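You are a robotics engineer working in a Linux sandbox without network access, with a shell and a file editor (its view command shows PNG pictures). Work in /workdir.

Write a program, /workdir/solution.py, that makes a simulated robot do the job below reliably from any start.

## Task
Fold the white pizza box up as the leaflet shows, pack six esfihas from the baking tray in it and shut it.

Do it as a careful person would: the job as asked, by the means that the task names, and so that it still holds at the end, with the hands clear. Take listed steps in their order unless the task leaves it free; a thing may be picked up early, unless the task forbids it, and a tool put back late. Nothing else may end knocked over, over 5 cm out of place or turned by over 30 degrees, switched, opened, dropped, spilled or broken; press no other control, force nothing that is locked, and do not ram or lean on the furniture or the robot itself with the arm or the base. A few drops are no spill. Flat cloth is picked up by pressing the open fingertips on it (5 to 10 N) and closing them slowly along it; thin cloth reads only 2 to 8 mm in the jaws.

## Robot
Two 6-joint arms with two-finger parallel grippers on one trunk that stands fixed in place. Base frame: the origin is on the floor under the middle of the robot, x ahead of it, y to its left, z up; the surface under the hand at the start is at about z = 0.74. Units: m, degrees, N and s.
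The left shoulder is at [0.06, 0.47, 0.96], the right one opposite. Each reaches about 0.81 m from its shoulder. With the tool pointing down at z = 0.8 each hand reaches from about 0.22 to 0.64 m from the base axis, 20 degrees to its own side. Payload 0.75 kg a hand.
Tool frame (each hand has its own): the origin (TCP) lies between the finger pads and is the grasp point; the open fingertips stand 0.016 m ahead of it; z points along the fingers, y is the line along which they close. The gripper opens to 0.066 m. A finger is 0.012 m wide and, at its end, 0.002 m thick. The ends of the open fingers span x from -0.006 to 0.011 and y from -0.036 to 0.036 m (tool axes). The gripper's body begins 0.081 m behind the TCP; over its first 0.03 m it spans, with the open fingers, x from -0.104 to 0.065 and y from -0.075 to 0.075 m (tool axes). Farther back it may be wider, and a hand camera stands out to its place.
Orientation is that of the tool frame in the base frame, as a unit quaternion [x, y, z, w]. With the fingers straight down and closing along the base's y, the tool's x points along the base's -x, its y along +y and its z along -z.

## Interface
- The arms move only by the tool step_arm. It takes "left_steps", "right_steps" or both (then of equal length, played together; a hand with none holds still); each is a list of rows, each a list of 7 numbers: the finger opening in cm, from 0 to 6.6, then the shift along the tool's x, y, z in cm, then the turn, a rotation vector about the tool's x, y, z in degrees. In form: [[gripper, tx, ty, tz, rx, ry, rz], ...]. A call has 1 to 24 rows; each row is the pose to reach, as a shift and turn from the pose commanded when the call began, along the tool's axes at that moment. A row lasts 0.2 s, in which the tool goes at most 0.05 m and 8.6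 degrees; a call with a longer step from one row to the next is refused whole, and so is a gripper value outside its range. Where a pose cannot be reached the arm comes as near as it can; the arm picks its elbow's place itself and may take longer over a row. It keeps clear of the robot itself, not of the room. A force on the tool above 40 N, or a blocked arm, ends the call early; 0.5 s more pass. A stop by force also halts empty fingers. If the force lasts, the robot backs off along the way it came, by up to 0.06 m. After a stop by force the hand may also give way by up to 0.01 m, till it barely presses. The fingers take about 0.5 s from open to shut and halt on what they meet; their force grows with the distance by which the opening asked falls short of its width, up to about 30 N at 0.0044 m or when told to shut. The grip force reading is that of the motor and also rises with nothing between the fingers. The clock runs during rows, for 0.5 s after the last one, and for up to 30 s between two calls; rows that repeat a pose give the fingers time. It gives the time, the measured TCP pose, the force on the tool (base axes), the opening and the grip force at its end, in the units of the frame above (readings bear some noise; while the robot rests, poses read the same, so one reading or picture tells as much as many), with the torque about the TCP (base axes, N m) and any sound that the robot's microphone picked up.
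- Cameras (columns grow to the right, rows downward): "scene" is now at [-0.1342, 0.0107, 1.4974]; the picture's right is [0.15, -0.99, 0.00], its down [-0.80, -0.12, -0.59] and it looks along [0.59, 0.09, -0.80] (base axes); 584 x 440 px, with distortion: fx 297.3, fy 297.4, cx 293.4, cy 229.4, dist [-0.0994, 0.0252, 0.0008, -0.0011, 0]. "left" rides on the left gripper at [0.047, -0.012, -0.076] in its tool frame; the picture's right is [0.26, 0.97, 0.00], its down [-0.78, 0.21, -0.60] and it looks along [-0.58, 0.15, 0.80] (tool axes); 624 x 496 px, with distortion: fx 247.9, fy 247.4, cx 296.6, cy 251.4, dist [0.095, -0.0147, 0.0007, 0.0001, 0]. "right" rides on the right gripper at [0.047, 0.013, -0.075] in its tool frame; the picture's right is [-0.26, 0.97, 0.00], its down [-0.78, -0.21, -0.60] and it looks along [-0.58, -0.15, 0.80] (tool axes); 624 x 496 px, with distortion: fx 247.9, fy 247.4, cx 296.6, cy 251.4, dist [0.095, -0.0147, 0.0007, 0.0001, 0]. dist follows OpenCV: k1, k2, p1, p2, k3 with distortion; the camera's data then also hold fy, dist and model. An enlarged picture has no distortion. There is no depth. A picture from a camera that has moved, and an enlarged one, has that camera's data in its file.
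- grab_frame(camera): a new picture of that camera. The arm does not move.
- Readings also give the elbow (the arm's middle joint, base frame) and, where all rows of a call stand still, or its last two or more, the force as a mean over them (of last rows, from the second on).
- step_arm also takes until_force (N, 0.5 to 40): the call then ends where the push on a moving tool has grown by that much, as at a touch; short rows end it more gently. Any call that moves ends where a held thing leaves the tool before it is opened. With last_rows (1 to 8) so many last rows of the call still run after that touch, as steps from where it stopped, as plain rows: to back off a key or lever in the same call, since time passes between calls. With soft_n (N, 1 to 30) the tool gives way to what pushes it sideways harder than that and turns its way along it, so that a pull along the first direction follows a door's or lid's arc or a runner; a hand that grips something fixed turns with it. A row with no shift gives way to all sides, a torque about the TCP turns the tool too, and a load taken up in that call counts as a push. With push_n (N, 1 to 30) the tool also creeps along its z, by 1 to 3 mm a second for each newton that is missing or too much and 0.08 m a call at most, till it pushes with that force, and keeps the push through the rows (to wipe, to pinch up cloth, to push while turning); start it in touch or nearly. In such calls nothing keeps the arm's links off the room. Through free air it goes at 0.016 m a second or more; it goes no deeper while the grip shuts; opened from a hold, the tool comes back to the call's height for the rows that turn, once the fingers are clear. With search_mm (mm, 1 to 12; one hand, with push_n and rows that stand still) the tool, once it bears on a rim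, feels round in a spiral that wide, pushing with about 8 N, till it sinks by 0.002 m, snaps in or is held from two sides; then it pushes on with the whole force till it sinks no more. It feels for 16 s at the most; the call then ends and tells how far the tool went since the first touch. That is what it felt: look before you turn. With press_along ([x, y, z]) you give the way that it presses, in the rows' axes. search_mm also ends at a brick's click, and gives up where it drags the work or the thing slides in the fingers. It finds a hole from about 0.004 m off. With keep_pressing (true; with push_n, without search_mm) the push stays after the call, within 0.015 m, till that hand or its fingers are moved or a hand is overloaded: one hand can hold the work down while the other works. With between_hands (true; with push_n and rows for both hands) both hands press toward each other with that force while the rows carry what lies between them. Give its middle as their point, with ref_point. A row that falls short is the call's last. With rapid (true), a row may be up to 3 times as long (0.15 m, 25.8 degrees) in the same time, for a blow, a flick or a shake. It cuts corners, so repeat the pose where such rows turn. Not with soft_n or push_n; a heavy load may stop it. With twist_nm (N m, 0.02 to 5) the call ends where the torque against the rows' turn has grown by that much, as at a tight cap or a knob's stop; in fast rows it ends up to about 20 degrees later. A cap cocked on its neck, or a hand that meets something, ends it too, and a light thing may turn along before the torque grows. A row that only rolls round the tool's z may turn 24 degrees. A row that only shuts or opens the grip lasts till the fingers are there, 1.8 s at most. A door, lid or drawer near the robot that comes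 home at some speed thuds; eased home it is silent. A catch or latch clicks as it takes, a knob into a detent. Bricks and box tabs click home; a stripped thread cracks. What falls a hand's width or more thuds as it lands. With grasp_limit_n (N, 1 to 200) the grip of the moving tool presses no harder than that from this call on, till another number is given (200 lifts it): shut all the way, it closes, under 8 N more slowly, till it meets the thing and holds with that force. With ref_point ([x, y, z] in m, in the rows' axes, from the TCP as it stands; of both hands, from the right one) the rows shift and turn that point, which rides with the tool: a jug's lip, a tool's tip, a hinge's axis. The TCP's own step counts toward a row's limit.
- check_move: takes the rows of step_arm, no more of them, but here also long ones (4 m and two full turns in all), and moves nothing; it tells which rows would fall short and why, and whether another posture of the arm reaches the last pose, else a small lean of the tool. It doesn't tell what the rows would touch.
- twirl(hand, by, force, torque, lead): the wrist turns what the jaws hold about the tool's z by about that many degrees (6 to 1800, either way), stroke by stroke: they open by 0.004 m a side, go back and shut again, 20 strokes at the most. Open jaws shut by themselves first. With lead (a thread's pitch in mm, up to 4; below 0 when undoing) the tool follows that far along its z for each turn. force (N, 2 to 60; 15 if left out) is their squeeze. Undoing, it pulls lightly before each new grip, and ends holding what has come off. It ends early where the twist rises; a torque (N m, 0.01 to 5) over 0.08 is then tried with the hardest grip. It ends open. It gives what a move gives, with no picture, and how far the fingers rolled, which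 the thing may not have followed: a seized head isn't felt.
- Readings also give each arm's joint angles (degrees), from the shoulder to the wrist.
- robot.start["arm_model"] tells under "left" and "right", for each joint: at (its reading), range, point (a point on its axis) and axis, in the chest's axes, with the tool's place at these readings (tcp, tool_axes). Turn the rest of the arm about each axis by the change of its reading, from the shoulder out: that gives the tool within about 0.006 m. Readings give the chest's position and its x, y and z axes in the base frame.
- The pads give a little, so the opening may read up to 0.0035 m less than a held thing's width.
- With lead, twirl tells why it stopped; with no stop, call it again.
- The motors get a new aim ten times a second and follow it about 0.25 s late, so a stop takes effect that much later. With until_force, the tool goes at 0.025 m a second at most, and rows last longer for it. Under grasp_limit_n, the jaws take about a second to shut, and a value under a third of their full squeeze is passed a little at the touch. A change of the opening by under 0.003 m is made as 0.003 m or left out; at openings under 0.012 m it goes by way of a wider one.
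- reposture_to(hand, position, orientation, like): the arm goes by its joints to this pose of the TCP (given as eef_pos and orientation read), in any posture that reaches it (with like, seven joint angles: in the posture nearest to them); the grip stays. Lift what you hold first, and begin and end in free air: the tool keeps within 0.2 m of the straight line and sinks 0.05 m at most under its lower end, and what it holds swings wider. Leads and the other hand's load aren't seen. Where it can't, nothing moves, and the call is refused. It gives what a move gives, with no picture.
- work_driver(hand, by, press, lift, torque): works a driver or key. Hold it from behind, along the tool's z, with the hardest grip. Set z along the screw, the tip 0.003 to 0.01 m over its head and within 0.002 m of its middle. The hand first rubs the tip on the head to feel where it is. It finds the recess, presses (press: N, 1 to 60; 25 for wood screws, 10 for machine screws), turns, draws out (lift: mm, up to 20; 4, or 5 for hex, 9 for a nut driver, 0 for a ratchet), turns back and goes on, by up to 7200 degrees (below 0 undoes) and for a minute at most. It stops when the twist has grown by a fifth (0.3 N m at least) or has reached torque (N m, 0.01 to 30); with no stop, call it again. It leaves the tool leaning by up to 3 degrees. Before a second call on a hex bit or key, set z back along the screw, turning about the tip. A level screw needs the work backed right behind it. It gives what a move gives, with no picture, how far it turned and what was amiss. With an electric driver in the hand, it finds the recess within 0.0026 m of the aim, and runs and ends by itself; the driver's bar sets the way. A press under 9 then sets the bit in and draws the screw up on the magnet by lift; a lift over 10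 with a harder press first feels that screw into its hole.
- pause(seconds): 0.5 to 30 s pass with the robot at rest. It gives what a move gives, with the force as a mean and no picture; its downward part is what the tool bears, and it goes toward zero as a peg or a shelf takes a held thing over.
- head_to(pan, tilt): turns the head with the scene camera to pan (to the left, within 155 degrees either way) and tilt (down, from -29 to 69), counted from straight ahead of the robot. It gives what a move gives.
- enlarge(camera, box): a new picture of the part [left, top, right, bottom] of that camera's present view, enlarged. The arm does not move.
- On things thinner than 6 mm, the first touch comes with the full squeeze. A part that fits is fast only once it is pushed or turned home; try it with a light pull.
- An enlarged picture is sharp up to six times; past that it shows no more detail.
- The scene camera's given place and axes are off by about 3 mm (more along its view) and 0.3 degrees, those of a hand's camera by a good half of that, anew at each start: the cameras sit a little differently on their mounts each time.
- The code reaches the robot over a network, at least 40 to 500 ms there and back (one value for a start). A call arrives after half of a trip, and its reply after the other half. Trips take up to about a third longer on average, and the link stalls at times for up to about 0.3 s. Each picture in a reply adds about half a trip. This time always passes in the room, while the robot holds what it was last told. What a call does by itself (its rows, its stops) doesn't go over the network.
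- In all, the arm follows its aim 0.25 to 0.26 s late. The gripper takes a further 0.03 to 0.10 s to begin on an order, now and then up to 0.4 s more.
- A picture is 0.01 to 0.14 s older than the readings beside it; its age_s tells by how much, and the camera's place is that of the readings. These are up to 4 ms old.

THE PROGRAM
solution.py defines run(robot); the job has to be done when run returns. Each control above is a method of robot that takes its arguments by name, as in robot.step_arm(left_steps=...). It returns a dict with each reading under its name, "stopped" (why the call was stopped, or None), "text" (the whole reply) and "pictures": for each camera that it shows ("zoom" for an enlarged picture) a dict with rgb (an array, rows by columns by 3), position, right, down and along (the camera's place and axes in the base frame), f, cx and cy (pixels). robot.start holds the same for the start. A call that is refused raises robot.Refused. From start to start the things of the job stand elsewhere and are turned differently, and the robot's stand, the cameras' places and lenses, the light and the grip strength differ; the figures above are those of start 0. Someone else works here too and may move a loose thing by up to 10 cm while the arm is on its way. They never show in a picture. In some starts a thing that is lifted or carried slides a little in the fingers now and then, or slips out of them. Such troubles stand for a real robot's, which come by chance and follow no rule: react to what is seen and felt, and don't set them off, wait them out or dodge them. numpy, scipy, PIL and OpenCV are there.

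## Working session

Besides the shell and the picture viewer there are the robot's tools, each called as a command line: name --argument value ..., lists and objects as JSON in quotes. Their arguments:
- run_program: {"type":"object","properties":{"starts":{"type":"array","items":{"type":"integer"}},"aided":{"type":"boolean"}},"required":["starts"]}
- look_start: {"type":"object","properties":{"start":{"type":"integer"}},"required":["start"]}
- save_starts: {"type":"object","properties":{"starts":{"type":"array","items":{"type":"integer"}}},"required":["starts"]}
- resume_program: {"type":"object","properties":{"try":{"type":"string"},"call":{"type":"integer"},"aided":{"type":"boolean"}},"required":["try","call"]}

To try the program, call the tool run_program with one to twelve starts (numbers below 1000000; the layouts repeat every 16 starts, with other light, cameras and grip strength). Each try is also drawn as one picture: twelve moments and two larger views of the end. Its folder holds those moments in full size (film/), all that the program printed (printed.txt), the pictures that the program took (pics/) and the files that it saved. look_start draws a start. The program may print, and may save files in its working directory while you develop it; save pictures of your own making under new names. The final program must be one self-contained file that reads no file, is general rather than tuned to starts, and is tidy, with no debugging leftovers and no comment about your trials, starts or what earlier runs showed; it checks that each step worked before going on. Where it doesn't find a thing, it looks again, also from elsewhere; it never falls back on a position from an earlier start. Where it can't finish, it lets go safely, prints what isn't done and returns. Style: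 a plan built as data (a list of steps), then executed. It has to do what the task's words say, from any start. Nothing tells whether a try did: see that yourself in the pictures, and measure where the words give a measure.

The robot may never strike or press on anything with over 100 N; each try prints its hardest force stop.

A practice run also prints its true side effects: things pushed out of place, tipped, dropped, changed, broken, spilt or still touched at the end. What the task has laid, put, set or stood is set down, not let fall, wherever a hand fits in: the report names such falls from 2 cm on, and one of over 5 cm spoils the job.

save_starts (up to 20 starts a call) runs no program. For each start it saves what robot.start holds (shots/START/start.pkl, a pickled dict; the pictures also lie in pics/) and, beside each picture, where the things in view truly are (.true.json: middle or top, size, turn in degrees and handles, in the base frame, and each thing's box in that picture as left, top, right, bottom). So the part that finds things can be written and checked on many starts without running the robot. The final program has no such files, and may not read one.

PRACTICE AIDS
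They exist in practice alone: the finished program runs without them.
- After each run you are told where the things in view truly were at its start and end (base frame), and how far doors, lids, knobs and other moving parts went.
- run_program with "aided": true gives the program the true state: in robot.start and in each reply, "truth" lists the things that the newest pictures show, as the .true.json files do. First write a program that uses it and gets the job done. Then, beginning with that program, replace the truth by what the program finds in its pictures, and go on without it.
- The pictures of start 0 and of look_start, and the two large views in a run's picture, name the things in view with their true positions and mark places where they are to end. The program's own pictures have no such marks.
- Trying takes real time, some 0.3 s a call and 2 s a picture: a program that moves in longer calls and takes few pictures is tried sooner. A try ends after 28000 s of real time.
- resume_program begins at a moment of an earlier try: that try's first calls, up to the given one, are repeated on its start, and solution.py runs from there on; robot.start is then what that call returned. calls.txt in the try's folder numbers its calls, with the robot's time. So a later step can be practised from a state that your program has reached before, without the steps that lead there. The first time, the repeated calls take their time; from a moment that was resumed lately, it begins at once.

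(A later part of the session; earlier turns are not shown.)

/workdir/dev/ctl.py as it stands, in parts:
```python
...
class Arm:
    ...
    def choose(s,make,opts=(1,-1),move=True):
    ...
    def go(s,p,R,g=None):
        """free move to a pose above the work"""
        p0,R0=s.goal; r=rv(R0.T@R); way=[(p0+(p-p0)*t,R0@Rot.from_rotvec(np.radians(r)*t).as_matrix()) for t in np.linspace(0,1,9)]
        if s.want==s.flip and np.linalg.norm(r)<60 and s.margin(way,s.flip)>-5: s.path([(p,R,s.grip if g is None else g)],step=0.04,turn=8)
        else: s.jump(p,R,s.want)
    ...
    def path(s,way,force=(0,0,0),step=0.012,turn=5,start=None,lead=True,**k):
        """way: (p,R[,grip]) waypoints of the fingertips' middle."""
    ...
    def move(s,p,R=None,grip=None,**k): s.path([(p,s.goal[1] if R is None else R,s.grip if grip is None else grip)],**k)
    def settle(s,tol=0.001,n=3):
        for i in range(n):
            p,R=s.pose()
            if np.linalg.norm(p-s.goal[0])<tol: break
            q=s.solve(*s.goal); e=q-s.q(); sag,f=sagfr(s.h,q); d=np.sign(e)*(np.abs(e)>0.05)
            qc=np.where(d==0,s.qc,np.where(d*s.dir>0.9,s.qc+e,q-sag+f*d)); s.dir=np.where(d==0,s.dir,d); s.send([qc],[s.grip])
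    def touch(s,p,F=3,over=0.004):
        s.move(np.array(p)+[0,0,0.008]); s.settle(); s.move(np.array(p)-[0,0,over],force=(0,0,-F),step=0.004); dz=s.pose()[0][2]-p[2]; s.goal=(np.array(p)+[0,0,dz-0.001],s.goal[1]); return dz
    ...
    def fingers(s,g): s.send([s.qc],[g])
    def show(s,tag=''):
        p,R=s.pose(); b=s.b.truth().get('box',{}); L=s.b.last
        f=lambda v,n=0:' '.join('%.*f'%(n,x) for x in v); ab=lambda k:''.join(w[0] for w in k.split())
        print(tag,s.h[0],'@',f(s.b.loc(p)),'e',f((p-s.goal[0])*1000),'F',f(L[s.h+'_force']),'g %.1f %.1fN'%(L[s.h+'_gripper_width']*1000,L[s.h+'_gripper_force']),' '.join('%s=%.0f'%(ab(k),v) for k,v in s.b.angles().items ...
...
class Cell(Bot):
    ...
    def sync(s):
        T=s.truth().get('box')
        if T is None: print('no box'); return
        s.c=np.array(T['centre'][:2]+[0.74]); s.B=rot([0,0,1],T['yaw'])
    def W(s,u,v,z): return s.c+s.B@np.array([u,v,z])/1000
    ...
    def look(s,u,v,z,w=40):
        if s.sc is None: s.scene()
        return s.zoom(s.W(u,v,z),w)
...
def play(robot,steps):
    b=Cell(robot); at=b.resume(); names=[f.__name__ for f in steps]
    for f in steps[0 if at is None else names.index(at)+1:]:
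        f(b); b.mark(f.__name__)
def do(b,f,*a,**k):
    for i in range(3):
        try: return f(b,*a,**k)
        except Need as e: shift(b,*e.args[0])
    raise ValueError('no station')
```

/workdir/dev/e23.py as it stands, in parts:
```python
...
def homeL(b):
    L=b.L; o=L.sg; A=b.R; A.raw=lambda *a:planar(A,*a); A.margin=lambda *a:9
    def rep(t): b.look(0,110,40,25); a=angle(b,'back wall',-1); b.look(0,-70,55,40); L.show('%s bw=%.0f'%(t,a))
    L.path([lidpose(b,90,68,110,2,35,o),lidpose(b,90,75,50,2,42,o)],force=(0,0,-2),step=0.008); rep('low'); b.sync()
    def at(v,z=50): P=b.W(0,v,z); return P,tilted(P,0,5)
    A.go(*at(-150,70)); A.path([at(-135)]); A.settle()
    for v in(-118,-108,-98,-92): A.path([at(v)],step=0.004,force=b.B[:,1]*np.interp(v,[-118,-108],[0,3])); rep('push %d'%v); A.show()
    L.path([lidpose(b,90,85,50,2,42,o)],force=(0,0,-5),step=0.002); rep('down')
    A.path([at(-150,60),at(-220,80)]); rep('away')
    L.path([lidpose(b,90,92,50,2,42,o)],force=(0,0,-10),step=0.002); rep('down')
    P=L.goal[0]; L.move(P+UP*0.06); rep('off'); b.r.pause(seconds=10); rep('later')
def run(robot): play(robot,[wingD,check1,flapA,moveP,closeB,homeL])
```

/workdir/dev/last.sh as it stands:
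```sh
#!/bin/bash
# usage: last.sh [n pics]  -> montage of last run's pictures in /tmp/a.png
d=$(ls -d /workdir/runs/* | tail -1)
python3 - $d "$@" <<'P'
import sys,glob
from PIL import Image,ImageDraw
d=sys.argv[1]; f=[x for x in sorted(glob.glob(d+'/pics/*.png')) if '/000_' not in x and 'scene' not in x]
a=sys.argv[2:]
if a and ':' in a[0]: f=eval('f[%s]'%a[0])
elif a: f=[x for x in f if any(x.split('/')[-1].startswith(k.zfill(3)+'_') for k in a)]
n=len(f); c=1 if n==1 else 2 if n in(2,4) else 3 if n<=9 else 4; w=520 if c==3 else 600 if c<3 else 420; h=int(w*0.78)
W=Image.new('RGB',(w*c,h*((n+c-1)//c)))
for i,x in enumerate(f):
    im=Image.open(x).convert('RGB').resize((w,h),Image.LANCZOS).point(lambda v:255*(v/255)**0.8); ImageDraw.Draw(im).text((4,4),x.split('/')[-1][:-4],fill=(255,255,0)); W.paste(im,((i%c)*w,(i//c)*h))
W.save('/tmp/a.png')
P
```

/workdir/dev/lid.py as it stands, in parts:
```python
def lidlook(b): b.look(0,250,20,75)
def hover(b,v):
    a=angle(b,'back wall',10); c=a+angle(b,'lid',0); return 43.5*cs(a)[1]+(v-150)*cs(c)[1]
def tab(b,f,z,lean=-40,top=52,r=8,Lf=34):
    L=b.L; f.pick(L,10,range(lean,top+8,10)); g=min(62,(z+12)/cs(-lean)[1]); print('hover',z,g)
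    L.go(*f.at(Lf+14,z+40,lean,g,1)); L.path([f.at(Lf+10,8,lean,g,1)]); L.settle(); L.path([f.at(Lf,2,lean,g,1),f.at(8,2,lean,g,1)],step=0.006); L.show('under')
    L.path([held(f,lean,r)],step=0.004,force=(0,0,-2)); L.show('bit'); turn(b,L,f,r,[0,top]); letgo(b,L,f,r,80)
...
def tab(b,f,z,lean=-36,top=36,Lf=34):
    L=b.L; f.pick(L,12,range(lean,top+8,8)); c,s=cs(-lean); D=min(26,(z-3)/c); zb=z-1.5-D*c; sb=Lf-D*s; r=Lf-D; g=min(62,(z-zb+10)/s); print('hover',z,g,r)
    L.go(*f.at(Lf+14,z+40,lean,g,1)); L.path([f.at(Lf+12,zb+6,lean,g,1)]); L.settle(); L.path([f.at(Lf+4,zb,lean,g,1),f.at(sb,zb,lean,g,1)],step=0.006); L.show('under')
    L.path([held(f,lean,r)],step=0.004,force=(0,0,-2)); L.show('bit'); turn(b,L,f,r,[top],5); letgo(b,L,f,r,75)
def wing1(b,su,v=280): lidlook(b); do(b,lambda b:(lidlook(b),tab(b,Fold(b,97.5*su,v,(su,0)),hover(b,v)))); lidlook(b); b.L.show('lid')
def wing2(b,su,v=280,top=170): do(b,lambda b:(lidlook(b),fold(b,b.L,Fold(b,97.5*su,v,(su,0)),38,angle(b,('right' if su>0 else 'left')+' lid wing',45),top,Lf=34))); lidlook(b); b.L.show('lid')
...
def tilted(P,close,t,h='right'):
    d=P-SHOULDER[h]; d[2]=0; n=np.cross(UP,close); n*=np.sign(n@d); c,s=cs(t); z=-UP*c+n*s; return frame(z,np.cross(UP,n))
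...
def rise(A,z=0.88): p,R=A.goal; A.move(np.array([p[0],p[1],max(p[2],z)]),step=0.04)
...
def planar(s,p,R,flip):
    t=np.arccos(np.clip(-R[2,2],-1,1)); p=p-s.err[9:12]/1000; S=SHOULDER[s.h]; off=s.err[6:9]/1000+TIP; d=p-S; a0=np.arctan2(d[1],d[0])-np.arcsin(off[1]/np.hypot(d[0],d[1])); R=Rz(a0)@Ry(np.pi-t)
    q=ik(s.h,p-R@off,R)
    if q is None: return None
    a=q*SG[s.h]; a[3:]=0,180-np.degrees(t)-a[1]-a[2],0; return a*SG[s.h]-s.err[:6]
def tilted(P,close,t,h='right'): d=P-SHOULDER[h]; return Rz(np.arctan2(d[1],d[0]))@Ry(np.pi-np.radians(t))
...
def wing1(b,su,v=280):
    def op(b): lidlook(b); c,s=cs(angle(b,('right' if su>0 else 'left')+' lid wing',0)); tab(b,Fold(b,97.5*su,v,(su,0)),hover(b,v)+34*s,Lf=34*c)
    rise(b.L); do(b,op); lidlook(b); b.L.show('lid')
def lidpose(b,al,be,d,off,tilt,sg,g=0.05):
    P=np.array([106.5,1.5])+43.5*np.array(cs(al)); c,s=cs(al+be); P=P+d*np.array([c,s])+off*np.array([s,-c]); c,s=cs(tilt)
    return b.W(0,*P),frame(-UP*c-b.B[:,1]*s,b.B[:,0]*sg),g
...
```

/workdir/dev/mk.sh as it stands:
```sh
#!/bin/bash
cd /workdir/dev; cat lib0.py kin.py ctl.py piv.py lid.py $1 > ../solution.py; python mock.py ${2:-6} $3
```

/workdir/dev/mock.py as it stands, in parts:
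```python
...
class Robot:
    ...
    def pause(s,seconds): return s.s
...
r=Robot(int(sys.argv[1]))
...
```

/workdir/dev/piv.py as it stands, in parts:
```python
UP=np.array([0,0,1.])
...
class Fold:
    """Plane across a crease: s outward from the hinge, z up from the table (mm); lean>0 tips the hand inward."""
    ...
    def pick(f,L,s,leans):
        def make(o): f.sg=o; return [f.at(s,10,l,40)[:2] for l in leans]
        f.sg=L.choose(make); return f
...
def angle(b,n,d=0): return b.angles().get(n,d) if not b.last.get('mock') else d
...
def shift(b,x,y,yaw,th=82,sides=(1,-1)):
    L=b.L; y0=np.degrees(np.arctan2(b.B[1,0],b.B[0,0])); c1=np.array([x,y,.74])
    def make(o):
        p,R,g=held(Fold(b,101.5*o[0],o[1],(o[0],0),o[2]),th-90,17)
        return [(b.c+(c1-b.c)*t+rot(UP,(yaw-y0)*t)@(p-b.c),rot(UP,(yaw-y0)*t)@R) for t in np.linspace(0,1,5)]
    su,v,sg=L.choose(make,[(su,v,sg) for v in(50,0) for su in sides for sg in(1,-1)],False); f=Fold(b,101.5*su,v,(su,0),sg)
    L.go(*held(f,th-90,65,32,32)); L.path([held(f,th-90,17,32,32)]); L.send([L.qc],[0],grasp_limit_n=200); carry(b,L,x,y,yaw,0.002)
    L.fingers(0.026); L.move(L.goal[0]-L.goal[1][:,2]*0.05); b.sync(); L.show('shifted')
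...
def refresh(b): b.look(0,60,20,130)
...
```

resume_program --try "064_start6" --call 443 --aided true

```text
start 6: the program ran to its end; ended at 948 s after 105 calls; force stops 0; side effects: esfiha box lid is still touched; picture: runs/073_start6/film.png
truly, at the start (base frame, m): white pizza box middle [0.413, 0.142, 0.741], turned 1.0 degrees; esfiha middle [0.474, -0.345, 0.753], turned 1.0 degrees; white pizza box inside top [0.412, 0.144, 0.743], turned 1.0 degrees; esfiha middle [0.397, -0.318, 0.753], turned 51.0 degrees; esfiha middle [0.502, -0.268, 0.753], turned -99.0 degrees; esfiha middle [0.452, -0.163, 0.753], turned -149.0 degrees; esfiha middle [0.424, -0.24, 0.753], turned -49.0 degrees; esfiha middle [0.529, -0.19, 0.753], turned 161.0 degrees; white pizza box front wall middle [0.415, 0.014, 0.741], turned to -0.0 degrees (shut 90.0, open 0.0); white pizza box left front ear middle [0.292, 0.01, 0.741], turned to 0.0 degrees (shut 90.0, open 0.0); white pizza box wall top middle [0.416, -0.011, 0.741], turned to 0.0 degrees (shut 90.0, open 0.0); white pizza box inner wall middle [0.416, -0.035, 0.741], turned to 0.0 degrees (shut 90.0, open 0.0); white pizza box left side middle [0.289, 0.14, 0.741], turned to 0.0 degrees (shut 90.0, open 0.0); white pizza box right front ear middle [0.538, 0.014, 0.741], turned to 0.0 degrees (shut 90.0, open 0.0); white pizza box right side middle [0.536, 0.145, 0.741], turned to 0.0 degrees (shut 90.0, open 0.0); baking tray middle [0.463, -0.254, 0.744], turned 161.0 degrees
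truly, at the end (base frame, m): white pizza box middle [0.34, 0.055, 0.741], turned 1.0 degrees; esfiha middle [0.474, -0.345, 0.753], turned 1.0 degrees; esfiha middle [0.397, -0.318, 0.753], turned 51.0 degrees; esfiha middle [0.502, -0.268, 0.753], turned -99.0 degrees; esfiha middle [0.452, -0.163, 0.753], turned -149.0 degrees; esfiha middle [0.424, -0.24, 0.753], turned -49.0 degrees; white pizza box lid middle [0.34, 0.108, 0.858], turned to 60.3 degrees (shut 90.0, open 0.0); white pizza box left lid wing middle [0.243, 0.093, 0.849], turned to 90.1 degrees (shut 90.0, open 0.0); white pizza box back wall middle [0.339, 0.169, 0.762], turned to 71.2 degrees (shut 90.0, open 0.0); white pizza box right lid wing middle [0.437, 0.095, 0.849], turned to 88.4 degrees (shut 90.0, open 0.0); white pizza box wall top middle [0.341, -0.048, 0.785], turned to 87.2 degrees (shut 90.0, open 0.0); white pizza box left back ear middle [0.262, 0.158, 0.763], turned to 88.4 degrees (shut 90.0, open 0.0); white pizza box front wall middle [0.342, -0.052, 0.763], turned to 89.3 degrees (shut 90.0, open 0.0); white pizza box right back ear middle [0.417, 0.16, 0.763], turned to 87.9 degrees (shut 90.0, open 0.0); white pizza box lid flap middle [0.341, 0.024, 0.935], turned to 45.4 degrees (shut 90.0, open 0.0); white pizza box inner wall middle [0.341, -0.044, 0.764], turned to 91.8 degrees (shut 90.0, open 0.0)
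truly, parts that move: white pizza box front wall turns from 90 (shut) to 0 (open) degrees: -0 at the start, -0 to 89.6 on the way, 89.3 at the end; white pizza box left front ear turns from 90 (shut) to 0 (open) degrees: 0 at the start, 0 to 0 on the way, 0 at the end; white pizza box wall top turns from 90 (shut) to 0 (open) degrees: 0 at the start, 0 to 87.4 on the way, 87.2 at the end; white pizza box inner wall turns from 90 (shut) to 0 (open) degrees: 0 at the start, 0 to 91.8 on the way, 91.8 at the end; white pizza box left side turns from 90 (shut) to 0 (open) degrees: 0 at the start, 0 to 90.5 on the way, 90.5 at the end; white pizza box right front ear turns from 90 (shut) to 0 (open) degrees: 0 at the start, 0 to 0 on the way, 0 at the end; white pizza box right side turns from 90 (shut) to 0 (open) degrees: 0 at the start, 0 to 91.8 on the way, 89 at the end; white pizza box right back ear turns from 90 (shut) to 0 (open) degrees: 86 at the start, 85.4 to 94.3 on the way, 87.9 at the end
=90 bw=9 rbe=86 lbe=85 box 342 393 741 0.0  
bit l @ -1 354 7 e -1 -1 -1 F -4 -7 3 g 5.3 11.3N lf=40 rlw=89 llw=90 bw=9 rbe=85 lbe=85 box 341 393 755 0.0 7 
turn 26 l @ 3 344 11 e 3 -3 3 F -1 -4 17 g 2.0 21.0N lf=115 rlw=89 llw=90 bw=9 rbe=85 lbe=85 box 354 405 756 2.0 8 
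off l @ -2 365 64 e -0 -0 0 F 0 -0 -4 g 15.8 0.1N lf=58 l=-3 rlw=89 llw=90 bw=8 rbe=85 lbe=85 box 345 405 741 0.0  
lid l @ -2 365 64 e -0 -0 0 F 0 -0 -4 g 15.8 0.1N lf=58 l=-3 rlw=89 llw=90 bw=8 rbe=85 lbe=85 box 345 405 741 0.0  
MARK flapA clock 861.7
choose 15 0 0
shifted l @ 111 45 68 e -0 1 -0 F 1 -0 -4 g 26.1 0.1N rs=89 rbe=85 bw=9 wt=87 iw=92 fw=89 lbe=85 rlw=89 box 329 86 741 0.0  
MARK moveP clock 877.1
choose 15 -1 0
MARK closeB clock 907.5
low bw=90 l @ -2 58 60 e -2 -1 0 F 1 -2 4 g 49.8 0.0N l=75 bw=90 lbe=90 rbe=90 llw=90 rlw=89 ls=90 rs=89 box 333 67 741 -1.0  
push -118 bw=90 l @ -4 59 59 e -1 1 -1 F 0 0 6 g 50.2 0.4N lf=70 wt=87 fw=89 iw=92 l=76 bw=90 lbe=90 rbe=90 box 334 67 741 0.0  
 r @ 1 -121 48 e 1 -3 -2 F -4 -9 2 g 0.0 15.7N lf=70 wt=87 fw=89 iw=92 l=76 bw=90 lbe=90 rbe=90 box 334 67 741 0.0  
push -108 bw=86 l @ -3 62 58 e -0 4 -2 F -0 4 8 g 50.2 0.8N lf=78 wt=87 fw=89 iw=92 bw=86 l=81 lbe=89 rbe=89 box 335 67 741 0.0  
 r @ 1 -111 48 e 1 -3 -2 F -6 -14 1 g 0.0 15.7N lf=78 wt=87 fw=89 iw=92 bw=86 l=81 lbe=89 rbe=89 box 335 67 741 0.0  
push -98 bw=86 l @ -0 65 58 e 3 7 -2 F -1 7 8 g 50.2 1.0N wt=87 lf=77 fw=89 iw=92 bw=86 l=82 lbe=89 rbe=89 box 339 71 742 0.0  
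 r @ 6 -107 46 e 6 -9 -4 F -6 -20 2 g 0.0 15.8N wt=87 lf=77 fw=89 iw=92 bw=86 l=82 lbe=89 rbe=89 box 339 71 742 0.0  
push -92 bw=86 l @ 2 67 58 e 5 9 -2 F -0 7 9 g 50.2 0.3N wt=87 lf=76 fw=89 iw=92 l=82 bw=86 lbe=89 rbe=89 box 341 74 742 1.0 1 
 r @ 8 -105 45 e 8 -13 -5 F -4 -19 2 g 0.0 15.4N wt=87 lf=76 fw=89 iw=92 l=82 bw=86 lbe=89 rbe=89 box 341 74 742 1.0 1 
down bw=87 l @ 3 66 55 e 3 9 4 F -13 20 25 g 50.8 1.5N lf=75 wt=87 fw=89 iw=92 l=84 bw=87 lbe=89 rbe=89 box 342 74 741 1.0  
away bw=91 l @ 4 60 51 e 4 3 -0 F -2 2 8 g 50.2 0.1N bw=91 l=86 lbe=90 rbe=90 llw=90 rlw=88 ls=90 lf=48 box 343 73 741 1.0  
down bw=91 l @ 5 59 49 e 5 2 4 F -4 8 23 g 50.8 2.4N bw=91 l=87 lbe=93 rbe=93 llw=90 rlw=88 ls=90 lf=29 box 344 72 741 1.0  
off bw=72 l @ -0 57 105 e -0 1 0 F -0 -0 -5 g 50.2 0.1N l=60 llw=90 bw=72 rlw=88 wt=87 lbe=88 fw=89 rbe=88 box 340 55 741 1.0  
later bw=72 l @ -0 57 105 e -0 1 0 F -0 -0 -5 g 50.2 0.1N l=60 llw=90 bw=72 rlw=88 wt=87 lbe=88 fw=89 rbe=88 box 340 55 741 1.0  
MARK homeL clock 936.2
```

```bash
cd /workdir/dev; grep -n " 907.5 s" ../runs/073_start6/calls.txt; ./last.sh -17:-5:2
```

```text
516:516 907.5 s step_arm
```

View /tmp/a.png

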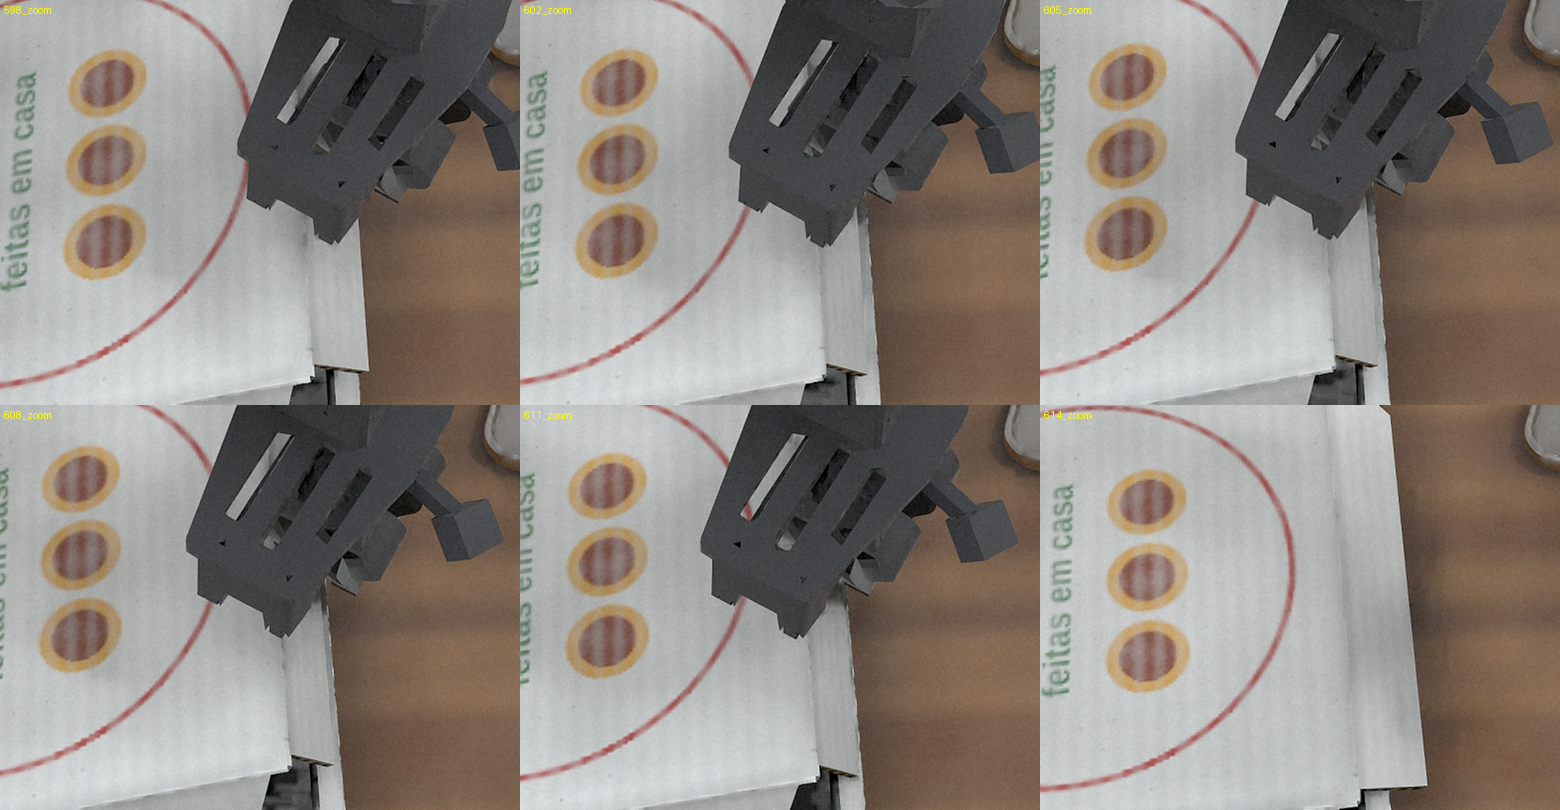

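```bash
cd /workdir/dev; python3 - <<'E'
s=open('e23.py').read()
s=s.replace("def at(v,z=50)","def at(v,z=55)").replace("lidpose(b,90,75,50,2,42,o)","lidpose(b,90,73,50,2,42,o)").replace("for v in(-118,-108,-98,-92)","for v in(-112,-102,-94)").replace("np.interp(v,[-118,-108],[0,3]))","np.interp(v,[-118,-108],[0,3])+UP)")
s=s.replace("[wingD,check1,flapA,moveP,closeB,homeL]","[closeB,homeL]")
open('e23.py','w').write(s)
E
./mk.sh e23.py 6 0.33,0.08,0
```

```text
mock ok, calls 28 ['15 -1 0']
```

resume_program --try "073_start6" --call 516 --aided true

```text
start 6: the program ran to its end; ended at 954 s after 32 calls; force stops 0; side effects: none; picture: runs/074_start6/film.png
truly, at the start (base frame, m): white pizza box middle [0.413, 0.142, 0.741], turned 1.0 degrees; esfiha middle [0.474, -0.345, 0.753], turned 1.0 degrees; white pizza box inside top [0.412, 0.144, 0.743], turned 1.0 degrees; esfiha middle [0.397, -0.318, 0.753], turned 51.0 degrees; esfiha middle [0.502, -0.268, 0.753], turned -99.0 degrees; esfiha middle [0.452, -0.163, 0.753], turned -149.0 degrees; esfiha middle [0.424, -0.24, 0.753], turned -49.0 degrees; esfiha middle [0.529, -0.19, 0.753], turned 161.0 degrees; white pizza box front wall middle [0.415, 0.014, 0.741], turned to -0.0 degrees (shut 90.0, open 0.0); white pizza box left front ear middle [0.292, 0.01, 0.741], turned to 0.0 degrees (shut 90.0, open 0.0); white pizza box wall top middle [0.416, -0.011, 0.741], turned to 0.0 degrees (shut 90.0, open 0.0); white pizza box inner wall middle [0.416, -0.035, 0.741], turned to 0.0 degrees (shut 90.0, open 0.0); white pizza box left side middle [0.289, 0.14, 0.741], turned to 0.0 degrees (shut 90.0, open 0.0); white pizza box right front ear middle [0.538, 0.014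, 0.741], turned to 0.0 degrees (shut 90.0, open 0.0); white pizza box right side middle [0.536, 0.145, 0.741], turned to 0.0 degrees (shut 90.0, open 0.0); baking tray middle [0.463, -0.254, 0.744], turned 161.0 degrees
truly, at the end (base frame, m): white pizza box middle [0.329, 0.005, 0.741], turned 1.0 degrees; esfiha middle [0.474, -0.345, 0.753], turned 1.0 degrees; white pizza box inside top [0.329, 0.006, 0.743], turned 1.0 degrees; esfiha middle [0.397, -0.318, 0.753], turned 50.0 degrees; esfiha middle [0.502, -0.268, 0.753], turned -99.0 degrees; esfiha middle [0.452, -0.163, 0.753], turned -149.0 degrees; esfiha middle [0.424, -0.241, 0.753], turned -49.0 degrees; esfiha middle [0.529, -0.191, 0.753], turned 161.0 degrees; white pizza box right back ear middle [0.404, 0.111, 0.763], turned to 85.3 degrees (shut 90.0, open 0.0); white pizza box left back ear middle [0.25, 0.108, 0.763], turned to 85.8 degrees (shut 90.0, open 0.0); white pizza box wall top middle [0.331, -0.099, 0.785], turned to 87.7 degrees (shut 90.0, open 0.0); white pizza box back wall middle [0.326, 0.133, 0.745], turned to 9.4 degrees (shut 90.0, open 0.0); white pizza box front wall middle [0.331, -0.102, 0.763], turned to 89.3 degrees (shut 90.0, open 0.0); white pizza box inner wall middle [0.331, -0.095, 0.764], turned to 91.3 degrees (shut 90.0, open 0.0); white pizza box right side middle [0.431, 0.007, 0.763], turned to 89.0 degrees (shut 90.0, open 0.0); white pizza box left side middle [0.228, 0.003, 0.763], turned to 90.5 degrees (shut 90.0, open 0.0)
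truly, parts that move: white pizza box front wall turns from 90 (shut) to 0 (open) degrees: -0 at the start, -0 to 89.5 on the way, 89.3 at the end; white pizza box left front ear turns from 90 (shut) to 0 (open) degrees: 0 at the start, 0 to 0 on the way, 0 at the end; white pizza box wall top turns from 90 (shut) to 0 (open) degrees: 0 at the start, 0 to 87.7 on the way, 87.7 at the end; white pizza box inner wall turns from 90 (shut) to 0 (open) degrees: 0 at the start, 0 to 91.3 on the way, 91.3 at the end; white pizza box left side turns from 90 (shut) to 0 (open) degrees: 0 at the start, 0 to 90.5 on the way, 90.5 at the end; white pizza box right front ear turns from 90 (shut) to 0 (open) degrees: 0 at the start, 0 to 0 on the way, 0 at the end; white pizza box right side turns from 90 (shut) to 0 (open) degrees: 0 at the start, 0 to 89.5 on the way, 89 at the end; white pizza box left lid wing turns from 90 (shut) to 0 (open) degrees: 22.7 at the start, 22.7 to 172 on the way, 90.5 at the end
low bw=9 l @ -1 61 59 e -1 1 -2 F 0 -1 3 g 49.8 0.1N bw=9 rbe=85 lbe=86 wt=88 fw=89 l=-2 rlw=89 llw=90 box 329 5 741 1.0  
push -112 bw=9 l @ 2 124 58 e -2 2 -3 F 0 -1 2 g 49.8 0.0N wt=88 fw=89 iw=91 bw=9 rbe=85 lbe=86 l=-2 rlw=89 ls=90 box 329 5 741 1.0  
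 r @ -2 -107 58 e -3 5 3 F -4 -5 2 g 0.0 16.1N wt=88 fw=89 iw=91 bw=9 rbe=85 lbe=86 l=-2 rlw=89 ls=90 box 329 5 741 1.0  
push -102 bw=9 l @ 2 124 58 e -2 3 -4 F 0 -0 2 g 49.8 0.0N wt=88 iw=91 fw=89 bw=9 rbe=85 lbe=86 l=-2 ls=90 rs=89 box 329 5 741 1.0  
 r @ -5 -92 58 e -5 10 3 F -4 -6 1 g 0.0 16.1N wt=88 iw=91 fw=89 bw=9 rbe=85 lbe=86 l=-2 ls=90 rs=89 box 329 5 741 1.0  
push -94 bw=9 l @ 2 124 58 e -3 3 -4 F -0 -1 1 g 49.8 0.1N wt=88 iw=91 fw=89 bw=9 rbe=85 lbe=86 l=-2 ls=90 rs=89 box 329 5 741 1.0  
 r @ -4 -84 58 e -5 10 3 F -3 -5 1 g 0.0 16.2N wt=88 iw=91 fw=89 bw=9 rbe=85 lbe=86 l=-2 ls=90 rs=89 box 329 5 741 1.0  
down bw=9 l @ -1 61 44 e -1 4 -7 F -4 4 2 g 49.8 0.2N wt=88 iw=91 fw=89 bw=9 lbe=86 rbe=85 ls=90 rs=89 l=-2 box 329 5 741 1.0  
away bw=9 l @ -1 61 44 e -1 4 -7 F -4 3 1 g 49.8 0.1N bw=9 lbe=86 rbe=85 ls=90 rs=89 wt=88 fw=89 iw=91 box 329 5 741 1.0  
down bw=9 l @ -1 63 32 e -1 7 -13 F -0 2 3 g 49.8 0.0N bw=9 lbe=86 rbe=85 ls=90 rs=89 wt=88 fw=89 iw=91 box 329 5 741 1.0  
off bw=9 l @ 0 56 105 e 0 -1 0 F 0 1 -5 g 49.8 0.1N rbe=85 lbe=86 bw=9 wt=88 fw=89 iw=91 ls=90 rs=89 box 329 5 741 1.0  
later bw=9 l @ 0 56 105 e 0 -1 0 F 0 1 -5 g 49.8 0.1N rbe=85 lbe=86 bw=9 wt=88 fw=89 iw=91 ls=90 rs=89 box 329 5 741 1.0  
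MARK homeL clock 941.6
```

```bash
cd /workdir/dev; sed -i 's/\[closeB,homeL\]/[wingD,check1,flapA,moveP,closeB,homeL]/' e23.py; sed -i 's/,\[0,3\])+UP)/,[0,2]))/' e23.py; ./mk.sh e23.py 6 0.34,0.41,0
```

```text
mock ok, calls 47 ['12 0 0', '15 0 0', '15 -1 0']
```

resume_program --try "064_start6" --call 443 --aided true

```text
start 6: the program ran to its end; ended at 944 s after 98 calls; force stops 0; side effects: esfiha box lid is still touched; picture: runs/075_start6/film.png
truly, at the start (base frame, m): white pizza box middle [0.413, 0.142, 0.741], turned 1.0 degrees; esfiha middle [0.474, -0.345, 0.753], turned 1.0 degrees; white pizza box inside top [0.412, 0.144, 0.743], turned 1.0 degrees; esfiha middle [0.397, -0.318, 0.753], turned 51.0 degrees; esfiha middle [0.502, -0.268, 0.753], turned -99.0 degrees; esfiha middle [0.452, -0.163, 0.753], turned -149.0 degrees; esfiha middle [0.424, -0.24, 0.753], turned -49.0 degrees; esfiha middle [0.529, -0.19, 0.753], turned 161.0 degrees; white pizza box front wall middle [0.415, 0.014, 0.741], turned to -0.0 degrees (shut 90.0, open 0.0); white pizza box left front ear middle [0.292, 0.01, 0.741], turned to 0.0 degrees (shut 90.0, open 0.0); white pizza box wall top middle [0.416, -0.011, 0.741], turned to 0.0 degrees (shut 90.0, open 0.0); white pizza box inner wall middle [0.416, -0.035, 0.741], turned to 0.0 degrees (shut 90.0, open 0.0); white pizza box left side middle [0.289, 0.14, 0.741], turned to 0.0 degrees (shut 90.0, open 0.0); white pizza box right front ear middle [0.538, 0.014, 0.741], turned to 0.0 degrees (shut 90.0, open 0.0); white pizza box right side middle [0.536, 0.145, 0.741], turned to 0.0 degrees (shut 90.0, open 0.0); baking tray middle [0.463, -0.254, 0.744], turned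 161.0 degrees
truly, at the end (base frame, m): white pizza box middle [0.334, 0.133, 0.741], turned -2.0 degrees; esfiha middle [0.474, -0.345, 0.753], turned 1.0 degrees; esfiha middle [0.397, -0.318, 0.753], turned 51.0 degrees; esfiha middle [0.502, -0.268, 0.753], turned -99.0 degrees; esfiha middle [0.452, -0.163, 0.753], turned -149.0 degrees; esfiha middle [0.424, -0.24, 0.753], turned -49.0 degrees; esfiha middle [0.529, -0.19, 0.753], turned 161.0 degrees; white pizza box lid middle [0.335, 0.163, 0.842], turned to 64.1 degrees (shut 90.0, open 0.0); white pizza box left lid wing middle [0.238, 0.154, 0.83], turned to 90.2 degrees (shut 90.0, open 0.0); white pizza box lid flap middle [0.332, 0.063, 0.903], turned to 25.6 degrees (shut 90.0, open 0.0); white pizza box back wall middle [0.338, 0.243, 0.763], turned to 80.8 degrees (shut 90.0, open 0.0); white pizza box left back ear middle [0.261, 0.239, 0.763], turned to 89.0 degrees (shut 90.0, open 0.0); white pizza box right side middle [0.436, 0.13, 0.763], turned to 89.0 degrees (shut 90.0, open 0.0); white pizza box left side middle [0.233, 0.136, 0.763], turned to 90.4 degrees (shut 90.0, open 0.0); white pizza box wall top middle [0.331, 0.029, 0.785], turned to 87.2 degrees (shut 90.0, open 0.0); white pizza box front wall middle [0.331, 0.026, 0.763], turned to 89.3 degrees (shut 90.0, open 0.0)
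truly, parts that move: white pizza box front wall turns from 90 (shut) to 0 (open) degrees: -0 at the start, -0 to 90.6 on the way, 89.3 at the end; white pizza box left front ear turns from 90 (shut) to 0 (open) degrees: 0 at the start, 0 to 0 on the way, 0 at the end; white pizza box wall top turns from 90 (shut) to 0 (open) degrees: 0 at the start, 0 to 87.4 on the way, 87.2 at the end; white pizza box inner wall turns from 90 (shut) to 0 (open) degrees: 0 at the start, 0 to 91.8 on the way, 91.8 at the end; white pizza box left side turns from 90 (shut) to 0 (open) degrees: 0 at the start, 0 to 90.5 on the way, 90.4 at the end; white pizza box right front ear turns from 90 (shut) to 0 (open) degrees: 0 at the start, 0 to 0 on the way, 0 at the end; white pizza box right side turns from 90 (shut) to 0 (open) degrees: 0 at the start, 0 to 89.5 on the way, 89 at the end; white pizza box left lid wing turns from 90 (shut) to 0 (open) degrees: 22.7 at the start, 22.7 to 172 on the way, 90.2 at the end
-0 -4 g 26.1 0.0N rs=89 rbe=86 bw=10 wt=87 fw=89 lbe=85 rlw=89 ls=90 box 342 410 741 0.0  
choose 12 0 0
hover 46.44509596043448 55.35089852434743 8
under l @ -1 348 41 e -1 1 1 F 4 8 -3 g 55.4 0.2N l=-3 rlw=89 llw=91 bw=10 rbe=86 lbe=85 box 342 402 741 0.0  
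bit l @ -0 354 7 e -0 -2 -1 F -4 -6 4 g 6.6 9.8N lf=38 rlw=89 llw=91 bw=9 rbe=85 lbe=85 box 339 401 754 -1.0 7 
turn 26 l @ 0 344 9 e 0 -3 0 F 0 -3 13 g 2.0 20.9N lf=115 rlw=89 llw=91 bw=9 rbe=85 lbe=85 box 351 411 756 1.0 8 
off l @ -2 367 64 e 1 0 -0 F 1 -1 -3 g 15.8 0.0N lf=60 l=-3 rlw=89 llw=91 bw=9 rbe=85 lbe=85 box 338 411 741 -1.0  
lid l @ -2 367 64 e 1 0 -0 F 1 -1 -3 g 15.8 0.0N lf=60 l=-3 rlw=89 llw=91 bw=9 rbe=85 lbe=85 box 338 411 741 -1.0  
MARK flapA clock 855.6
choose 15 0 0
shifted l @ 110 50 67 e -1 -1 -1 F -1 0 -4 g 26.1 0.1N rs=89 rbe=85 bw=10 wt=87 iw=92 fw=89 lbe=85 rlw=89 box 329 81 741 -1.0  
MARK moveP clock 871.3
choose 15 -1 0
MARK closeB clock 903.4
low bw=90 l @ -2 59 61 e -2 -0 -1 F -0 -2 3 g 49.8 0.1N l=80 bw=90 llw=91 lbe=90 rbe=90 rlw=89 ls=90 rs=89 box 333 104 741 -2.0  
push -112 bw=90 l @ -4 34 59 e -2 1 -2 F 0 -2 3 g 49.8 0.0N lf=60 wt=87 l=81 fw=89 bw=90 llw=91 lbe=90 rlw=89 box 333 108 741 -2.0  
 r @ -2 -109 56 e -2 3 1 F -4 -8 3 g 0.0 14.9N lf=60 wt=87 l=81 fw=89 bw=90 llw=91 lbe=90 rlw=89 box 333 108 741 -2.0  
push -102 bw=90 l @ -5 34 59 e -3 1 -3 F 1 -2 2 g 49.8 0.0N lf=60 l=82 wt=87 fw=89 bw=90 llw=91 rlw=89 ls=90 box 333 117 741 -1.0  
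 r @ -5 -97 57 e -5 5 2 F -4 -9 1 g 0.0 14.7N lf=60 l=82 wt=87 fw=89 bw=90 llw=91 rlw=89 ls=90 box 333 117 741 -1.0  
push -94 bw=90 l @ -5 34 59 e -3 1 -3 F 0 -1 2 g 49.8 0.1N lf=60 l=83 wt=87 fw=89 bw=90 llw=91 rlw=89 ls=90 box 333 124 741 -1.0  
 r @ -5 -89 56 e -5 5 1 F -5 -9 2 g 0.0 15.5N lf=60 l=83 wt=87 fw=89 bw=90 llw=91 rlw=89 ls=90 box 333 124 741 -1.0  
down bw=87 l @ -4 51 52 e -4 -6 1 F 2 -5 8 g 49.5 0.1N l=90 lf=36 wt=87 fw=89 bw=87 llw=91 rlw=89 ls=90 box 334 134 741 -2.0  
away bw=87 l @ -4 51 52 e -4 -6 1 F 1 -5 8 g 49.5 0.0N l=90 bw=87 llw=90 rlw=89 ls=90 lbe=89 rbe=89 rs=89 box 334 134 741 -2.0  
down bw=87 l @ -4 51 49 e -4 -6 3 F -9 4 22 g 49.8 0.2N l=92 bw=87 llw=90 rlw=88 ls=90 lbe=89 rbe=89 rs=89 box 334 134 741 -2.0  
off bw=81 l @ -1 58 104 e -0 1 -1 F -0 -1 -4 g 49.8 0.1N l=64 llw=90 rlw=88 bw=81 lf=26 lbe=89 rbe=89 ls=90 box 334 133 741 -2.0  
later bw=81 l @ -1 58 104 e -0 1 -1 F -0 -1 -4 g 49.8 0.1N l=64 llw=90 rlw=88 bw=81 lf=26 lbe=89 rbe=89 ls=90 box 334 133 741 -2.0  
MARK homeL clock 931.4
```

```bash
cd /workdir/dev; cat > e24.py <<'E'
def wingD(b): pass
def check1(b):
    lidlook(b); b.sync(); b.L.show('start')
    for su,n in((1,'right'),(-1,'left')):
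        if angle(b,n+' lid wing',0)<35 and not b.last.get('mock'): wing1(b,su)
        if angle(b,n+' lid wing',0)<85 and not b.last.get('mock'): wing2(b,su)
def flapA(b):
    rise(b.L); do(b,lambda b:(lidlook(b),tab(b,Fold(b,0,350.5,(0,1)),hover(b,385),top=26))); lidlook(b)
def moveP(b): rise(b.L); refresh(b); shift(b,0.33,0.09,0); print('\n'*3)
def closeB(b):
    L=b.L; A=b.R; A.raw=lambda *a:planar(A,*a); A.margin=lambda *a:9; rise(L); b.sync(); b.look(0,200,20,40); a0=angle(b,'back wall',8)-3
    def rep(t): b.look(0,110,40,25); a=angle(b,'back wall',-1); b.look(0,-70,55,40); L.show('%s bw=%.0f'%(t,a))
    P=b.W(0,-102,47); R=tilted(P,0,42); A.go(P+UP*0.06,R); A.fingers(0); A.touch(P,2); A.move(P,force=(0,0,-10))
    way=lambda o:[lidpose(b,a0,0,235,14,50,o),lidpose(b,a0,0,192,14,50,o)]+[lidpose(b,a,0,185,np.interp(a,[10,36],[12,3]),50,o) for a in np.linspace(a0+8,90,8)]+[lidpose(b,90,a,180,3,np.interp(a,[0,90],[50,30]),o) for a in range(10,71,10)]
    o=L.choose(lambda o:[w[:2] for w in way(o)],move=False); W=way(o)
    L.go(W[0][0]+UP*0.1,W[0][1],0.05); L.path(W,step=0.015); L.path([W[-3],lidpose(b,90,45,170,40,40,o)],step=0.02); rep('swept'); b.sync()
    f=Fold(b,0,106.5,(0,1)).pick(L,0,[-24])
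    L.go(*f.at(8,110,-24,64,1)); L.path([f.at(8,37,-24,64,1)],step=0.008); rep('straddle'); L.path([f.at(1.5,37,-24,64,1)],step=0.003); L.settle(); rep('stop')
    def at(v,z=55,t=5): P=b.W(0,v,z); return P,tilted(P,0,t)
    A.path([at(-110,55,42),at(-160,60,42),at(-150,55)]); A.path([at(-135)]); A.settle(); L.move(L.goal[0],force=-b.B[:,1]*1.5-UP*3)
    for v in(-110,-100,-93): A.path([at(v)],step=0.004,force=b.B[:,1]*np.interp(v,[-118,-100],[0,3])); rep('push %d'%v); A.show()
    L.path([f.at(1.5,37,-14,62,1)],force=-b.B[:,1]*1.5-UP*4,turn=2); rep('down')
    A.path([at(-150,60),at(-220,80)]); rep('away')
    L.path([f.at(1.5,37,-7,60,1)],force=-UP*9,turn=2); rep('down')
    P=L.goal[0]; L.path([(P+b.B[:,1]*0.006+UP*0.004,L.goal[1]),(P+UP*0.1,L.goal[1])]); rep('off'); b.r.pause(seconds=20); rep('later')
def run(robot): play(robot,[wingD,check1,flapA,moveP,closeB])
E
./mk.sh e24.py 6 0.34,0.41,0
```

```text
choose 15 -1 0
swept bw=-1 l @ -0 18 195 e -0 3 1 F 1 -1 0 g 50.0 5.0N  box 340 410 741 0.0  
choose 12 0 1

.go(*f.at(8,110,-24,64,1)); L.path([f.at(8,37,-24,64,1)],step=0.008); rep('straddle'); L.path([f.at(1.5,37,-24,64,1)],step=0.003); L.settle(); rep('stop')
                                 ~~~~~~^^^^^^^^^^^^^^^^^^^^^^^^^^^^^^^^^^ "/workdir/solution.py", line 142, in path
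    for i in range(1,n+1): D.append(s.solve(p0+(p-p0)*i/n,R0@Rot.from_rotvec(np.radians(r)*i/n).as_matrix())); G.append(g0+(g-g0)*i/n)
                                    ~~~~~~~^^^^^^^^^^^^^^^^^^^^^^^^^^^^^^^^^^^^^^^^^^^^^^^^^^^^^^^^^^^^^^^^^ "/workdir/solution.py", line 91, in solve
    if (q<LIM[:,0]+1).any() or (q>LIM[:,1]-1).any() or q[2]<18: raise ValueError('limit %s %s'%(p,q))
                                                                ^^^^^^^^^^^^^^^^^^^^^^^^^^^^^^^^^^^^^
ValueError: limit [0.33       0.17526655 0.82651557] [  36.96316018   13.28911287  122.04960235 -142.50421445  -35.01312855 -174.6194865 ]
```

resume_program --try "064_start6" --call 443 --aided true

```text
start 6: the program ran to its end; ended at 905 s after 72 calls; force stops 1, the hardest at 45 N; side effects: esfiha box is still touched; esfiha box back is still touched; picture: runs/076_start6/film.png
truly, at the start (base frame, m): white pizza box middle [0.413, 0.142, 0.741], turned 1.0 degrees; esfiha middle [0.474, -0.345, 0.753], turned 1.0 degrees; white pizza box inside top [0.412, 0.144, 0.743], turned 1.0 degrees; esfiha middle [0.397, -0.318, 0.753], turned 51.0 degrees; esfiha middle [0.502, -0.268, 0.753], turned -99.0 degrees; esfiha middle [0.452, -0.163, 0.753], turned -149.0 degrees; esfiha middle [0.424, -0.24, 0.753], turned -49.0 degrees; esfiha middle [0.529, -0.19, 0.753], turned 161.0 degrees; white pizza box front wall middle [0.415, 0.014, 0.741], turned to -0.0 degrees (shut 90.0, open 0.0); white pizza box left front ear middle [0.292, 0.01, 0.741], turned to 0.0 degrees (shut 90.0, open 0.0); white pizza box wall top middle [0.416, -0.011, 0.741], turned to 0.0 degrees (shut 90.0, open 0.0); white pizza box inner wall middle [0.416, -0.035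, 0.741], turned to 0.0 degrees (shut 90.0, open 0.0); white pizza box left side middle [0.289, 0.14, 0.741], turned to 0.0 degrees (shut 90.0, open 0.0); white pizza box right front ear middle [0.538, 0.014, 0.741], turned to 0.0 degrees (shut 90.0, open 0.0); white pizza box right side middle [0.536, 0.145, 0.741], turned to 0.0 degrees (shut 90.0, open 0.0); baking tray middle [0.463, -0.254, 0.744], turned 161.0 degrees
truly, at the end (base frame, m): white pizza box middle [0.35, 0.004, 0.819], turned -1.0 degrees; esfiha middle [0.397, -0.318, 0.753], turned 51.0 degrees; esfiha middle [0.502, -0.268, 0.753], turned -99.0 degrees; esfiha middle [0.452, -0.163, 0.753], turned -149.0 degrees; white pizza box back wall middle [0.351, 0.061, 0.911], turned to 91.0 degrees (shut 90.0, open 0.0); white pizza box inner wall middle [0.349, -0.08, 0.761], turned to 91.7 degrees (shut 90.0, open 0.0); white pizza box front wall middle [0.349, -0.085, 0.756], turned to 89.3 degrees (shut 90.0, open 0.0); white pizza box wall top middle [0.348, -0.098, 0.773], turned to 87.3 degrees (shut 90.0, open 0.0); white pizza box left back ear middle [0.273, 0.057, 0.905], turned to 101.3 degrees (shut 90.0, open 0.0); white pizza box right back ear middle [0.429, 0.054, 0.906], turned to 101.3 degrees (shut 90.0, open 0.0); white pizza box left side middle [0.248, -0.01, 0.834], turned to 89.5 degrees (shut 90.0, open 0.0); white pizza box lid middle [0.349, -0.034, 0.989], turned to 3.1 degrees (shut 90.0, open 0.0); white pizza box right side middle [0.452, -0.013, 0.834], turned to 88.9 degrees (shut 90.0, open 0.0); white pizza box left lid wing middle [0.252, -0.045, 0.978], turned to 90.5 degrees (shut 90.0, open 0.0); white pizza box right lid wing middle [0.447, -0.049, 0.978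], turned to 88.7 degrees (shut 90.0, open 0.0); white pizza box lid flap middle [0.348, -0.129, 1.048], turned to 58.0 degrees (shut 90.0, open 0.0)
truly, parts that move: white pizza box front wall turns from 90 (shut) to 0 (open) degrees: -0 at the start, -0 to 89.3 on the way, 89.3 at the end; white pizza box left front ear turns from 90 (shut) to 0 (open) degrees: 0 at the start, 0 to 0 on the way, 0 at the end; white pizza box wall top turns from 90 (shut) to 0 (open) degrees: 0 at the start, 0 to 87.4 on the way, 87.3 at the end; white pizza box inner wall turns from 90 (shut) to 0 (open) degrees: 0 at the start, 0 to 91.7 on the way, 91.7 at the end; white pizza box left side turns from 90 (shut) to 0 (open) degrees: 0 at the start, 0 to 90.5 on the way, 89.5 at the end; white pizza box right front ear turns from 90 (shut) to 0 (open) degrees: 0 at the start, 0 to 0 on the way, 0 at the end; white pizza box right side turns from 90 (shut) to 0 (open) degrees: 0 at the start, 0 to 89.5 on the way, 88.9 at the end; white pizza box left lid wing turns from 90 (shut) to 0 (open) degrees: 22.7 at the start, 22.7 to 171.9 on the way, 90.5 at the end
 llw=23 l=-2 lbe=85 bw=8 rlw=89 rbe=86 ls=90 box 321 414 741 -27.0  
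choose 15 0 0
hover 32.537865113131765 55.35089852434743 5.366295041512377
under l @ -92 279 26 e -1 -0 0 F -3 -4 2 g 55.1 0.5N llw=23 l=-2 lbe=85 bw=8 rlw=89 rbe=86 ls=90 box 321 414 741 -27.0  
bit l @ -101 279 4 e -1 -1 -2 F -1 -4 4 g 3.0 6.7N llw=50 l=-3 lbe=85 bw=8 rlw=89 rbe=86 ls=90 box 329 414 750 -26.0 5 
turn 36 l @ -93 279 2 e 1 -2 -4 F -5 -2 3 g 3.6 7.6N llw=117 lbe=85 bw=8 rlw=89 rbe=86 ls=90 box 329 411 755 -26.0 7 
off l @ -113 283 64 e -1 0 -0 F -0 -1 -5 g 15.5 0.0N llw=59 l=-3 lbe=85 bw=8 rlw=89 rbe=86 ls=90 box 318 412 741 -27.0  
lid l @ -113 283 64 e -1 0 -0 F -0 -1 -5 g 15.5 0.0N llw=59 l=-3 lbe=85 bw=8 rlw=89 rbe=86 ls=90 box 318 412 741 -27.0  
choose 12 0 0
fold l=45 g=30 l @ -67 283 8 e 4 1 -2 F -6 -3 27 g 22.4 0.0N llw=139 rlw=89 bw=8 lbe=85 rbe=86 ls=90 box 318 414 757 -27.0 8 
[-22.  19.] [-38.   3.]
fold l=10 g=20 l @ -69 282 2 e 1 1 1 F 6 3 11 g 14.9 0.1N llw=172 rlw=89 bw=8 lbe=85 rbe=86 ls=90 box 318 414 757 -27.0 8 
[-21.   6.] [-36.   4.]
off l @ -98 279 56 e -1 -0 -0 F -1 0 -5 g 66.0 0.0N llw=91 l=-2 lbe=85 bw=8 rlw=89 rbe=86 ls=90 box 317 413 741 -27.0  
lid l @ -98 279 56 e -1 -0 -0 F -1 0 -5 g 66.0 0.0N llw=91 l=-2 lbe=85 bw=8 rlw=89 rbe=86 ls=90 box 317 413 741 -27.0  
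MARK check1 clock 825.7
choose -19 -1 0
choose station [0.34 0.41 0.  ] 12.0
choose 15 0 0
shifted l @ 109 53 68 e -1 1 -0 F -1 0 -4 g 26.1 0.1N rs=89 rbe=86 bw=9 wt=87 fw=89 lbe=85 rlw=89 ls=90 box 341 408 741 0.0  
choose 13 0 0
hover 44.526910772176 55.35089852434743 8
under l @ -1 348 39 e -1 1 1 F 4 7 -4 g 54.8 0.2N l=-3 rlw=89 llw=90 bw=10 rbe=86 lbe=85 box 341 400 741 0.0  
bit l @ 1 354 7 e 1 -1 -1 F -5 -7 6 g 3.6 20.6N lf=46 rlw=89 llw=90 bw=9 rbe=86 lbe=85 box 337 400 756 -1.0 8 
turn 26 l @ 3 343 11 e 3 -4 2 F -0 -6 17 g 2.0 20.8N lf=115 rlw=89 llw=90 bw=9 rbe=85 lbe=85 box 353 409 756 2.0 8 
off l @ 1 367 65 e 0 0 1 F 1 0 -4 g 15.8 0.0N lf=58 l=-3 rlw=89 llw=90 bw=8 rbe=85 lbe=85 box 340 409 741 0.0  
MARK flapA clock 860.6
choose 15 0 0
shifted l @ 112 49 68 e 0 -1 1 F -1 -1 -4 g 26.1 0.0N rs=89 rbe=85 bw=10 wt=87 iw=92 fw=89 lbe=85 rlw=89 box 329 90 741 0.0  




MARK moveP clock 876.2
choose 15 -1 0
['stopped in row 8 (left hand): the force on the tool passed its limit at 45 N (the readings are from after the stop); the commanded pose is now the m
STOP l @ 19 -35 181 e 19 27 72 F 3 -2 3 g 50.5 0.3N bw=91 fw=89 wt=87 lbe=108 rbe=108 ls=90 l=3 rs=89 box 350 4 819 -1.0 47
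```

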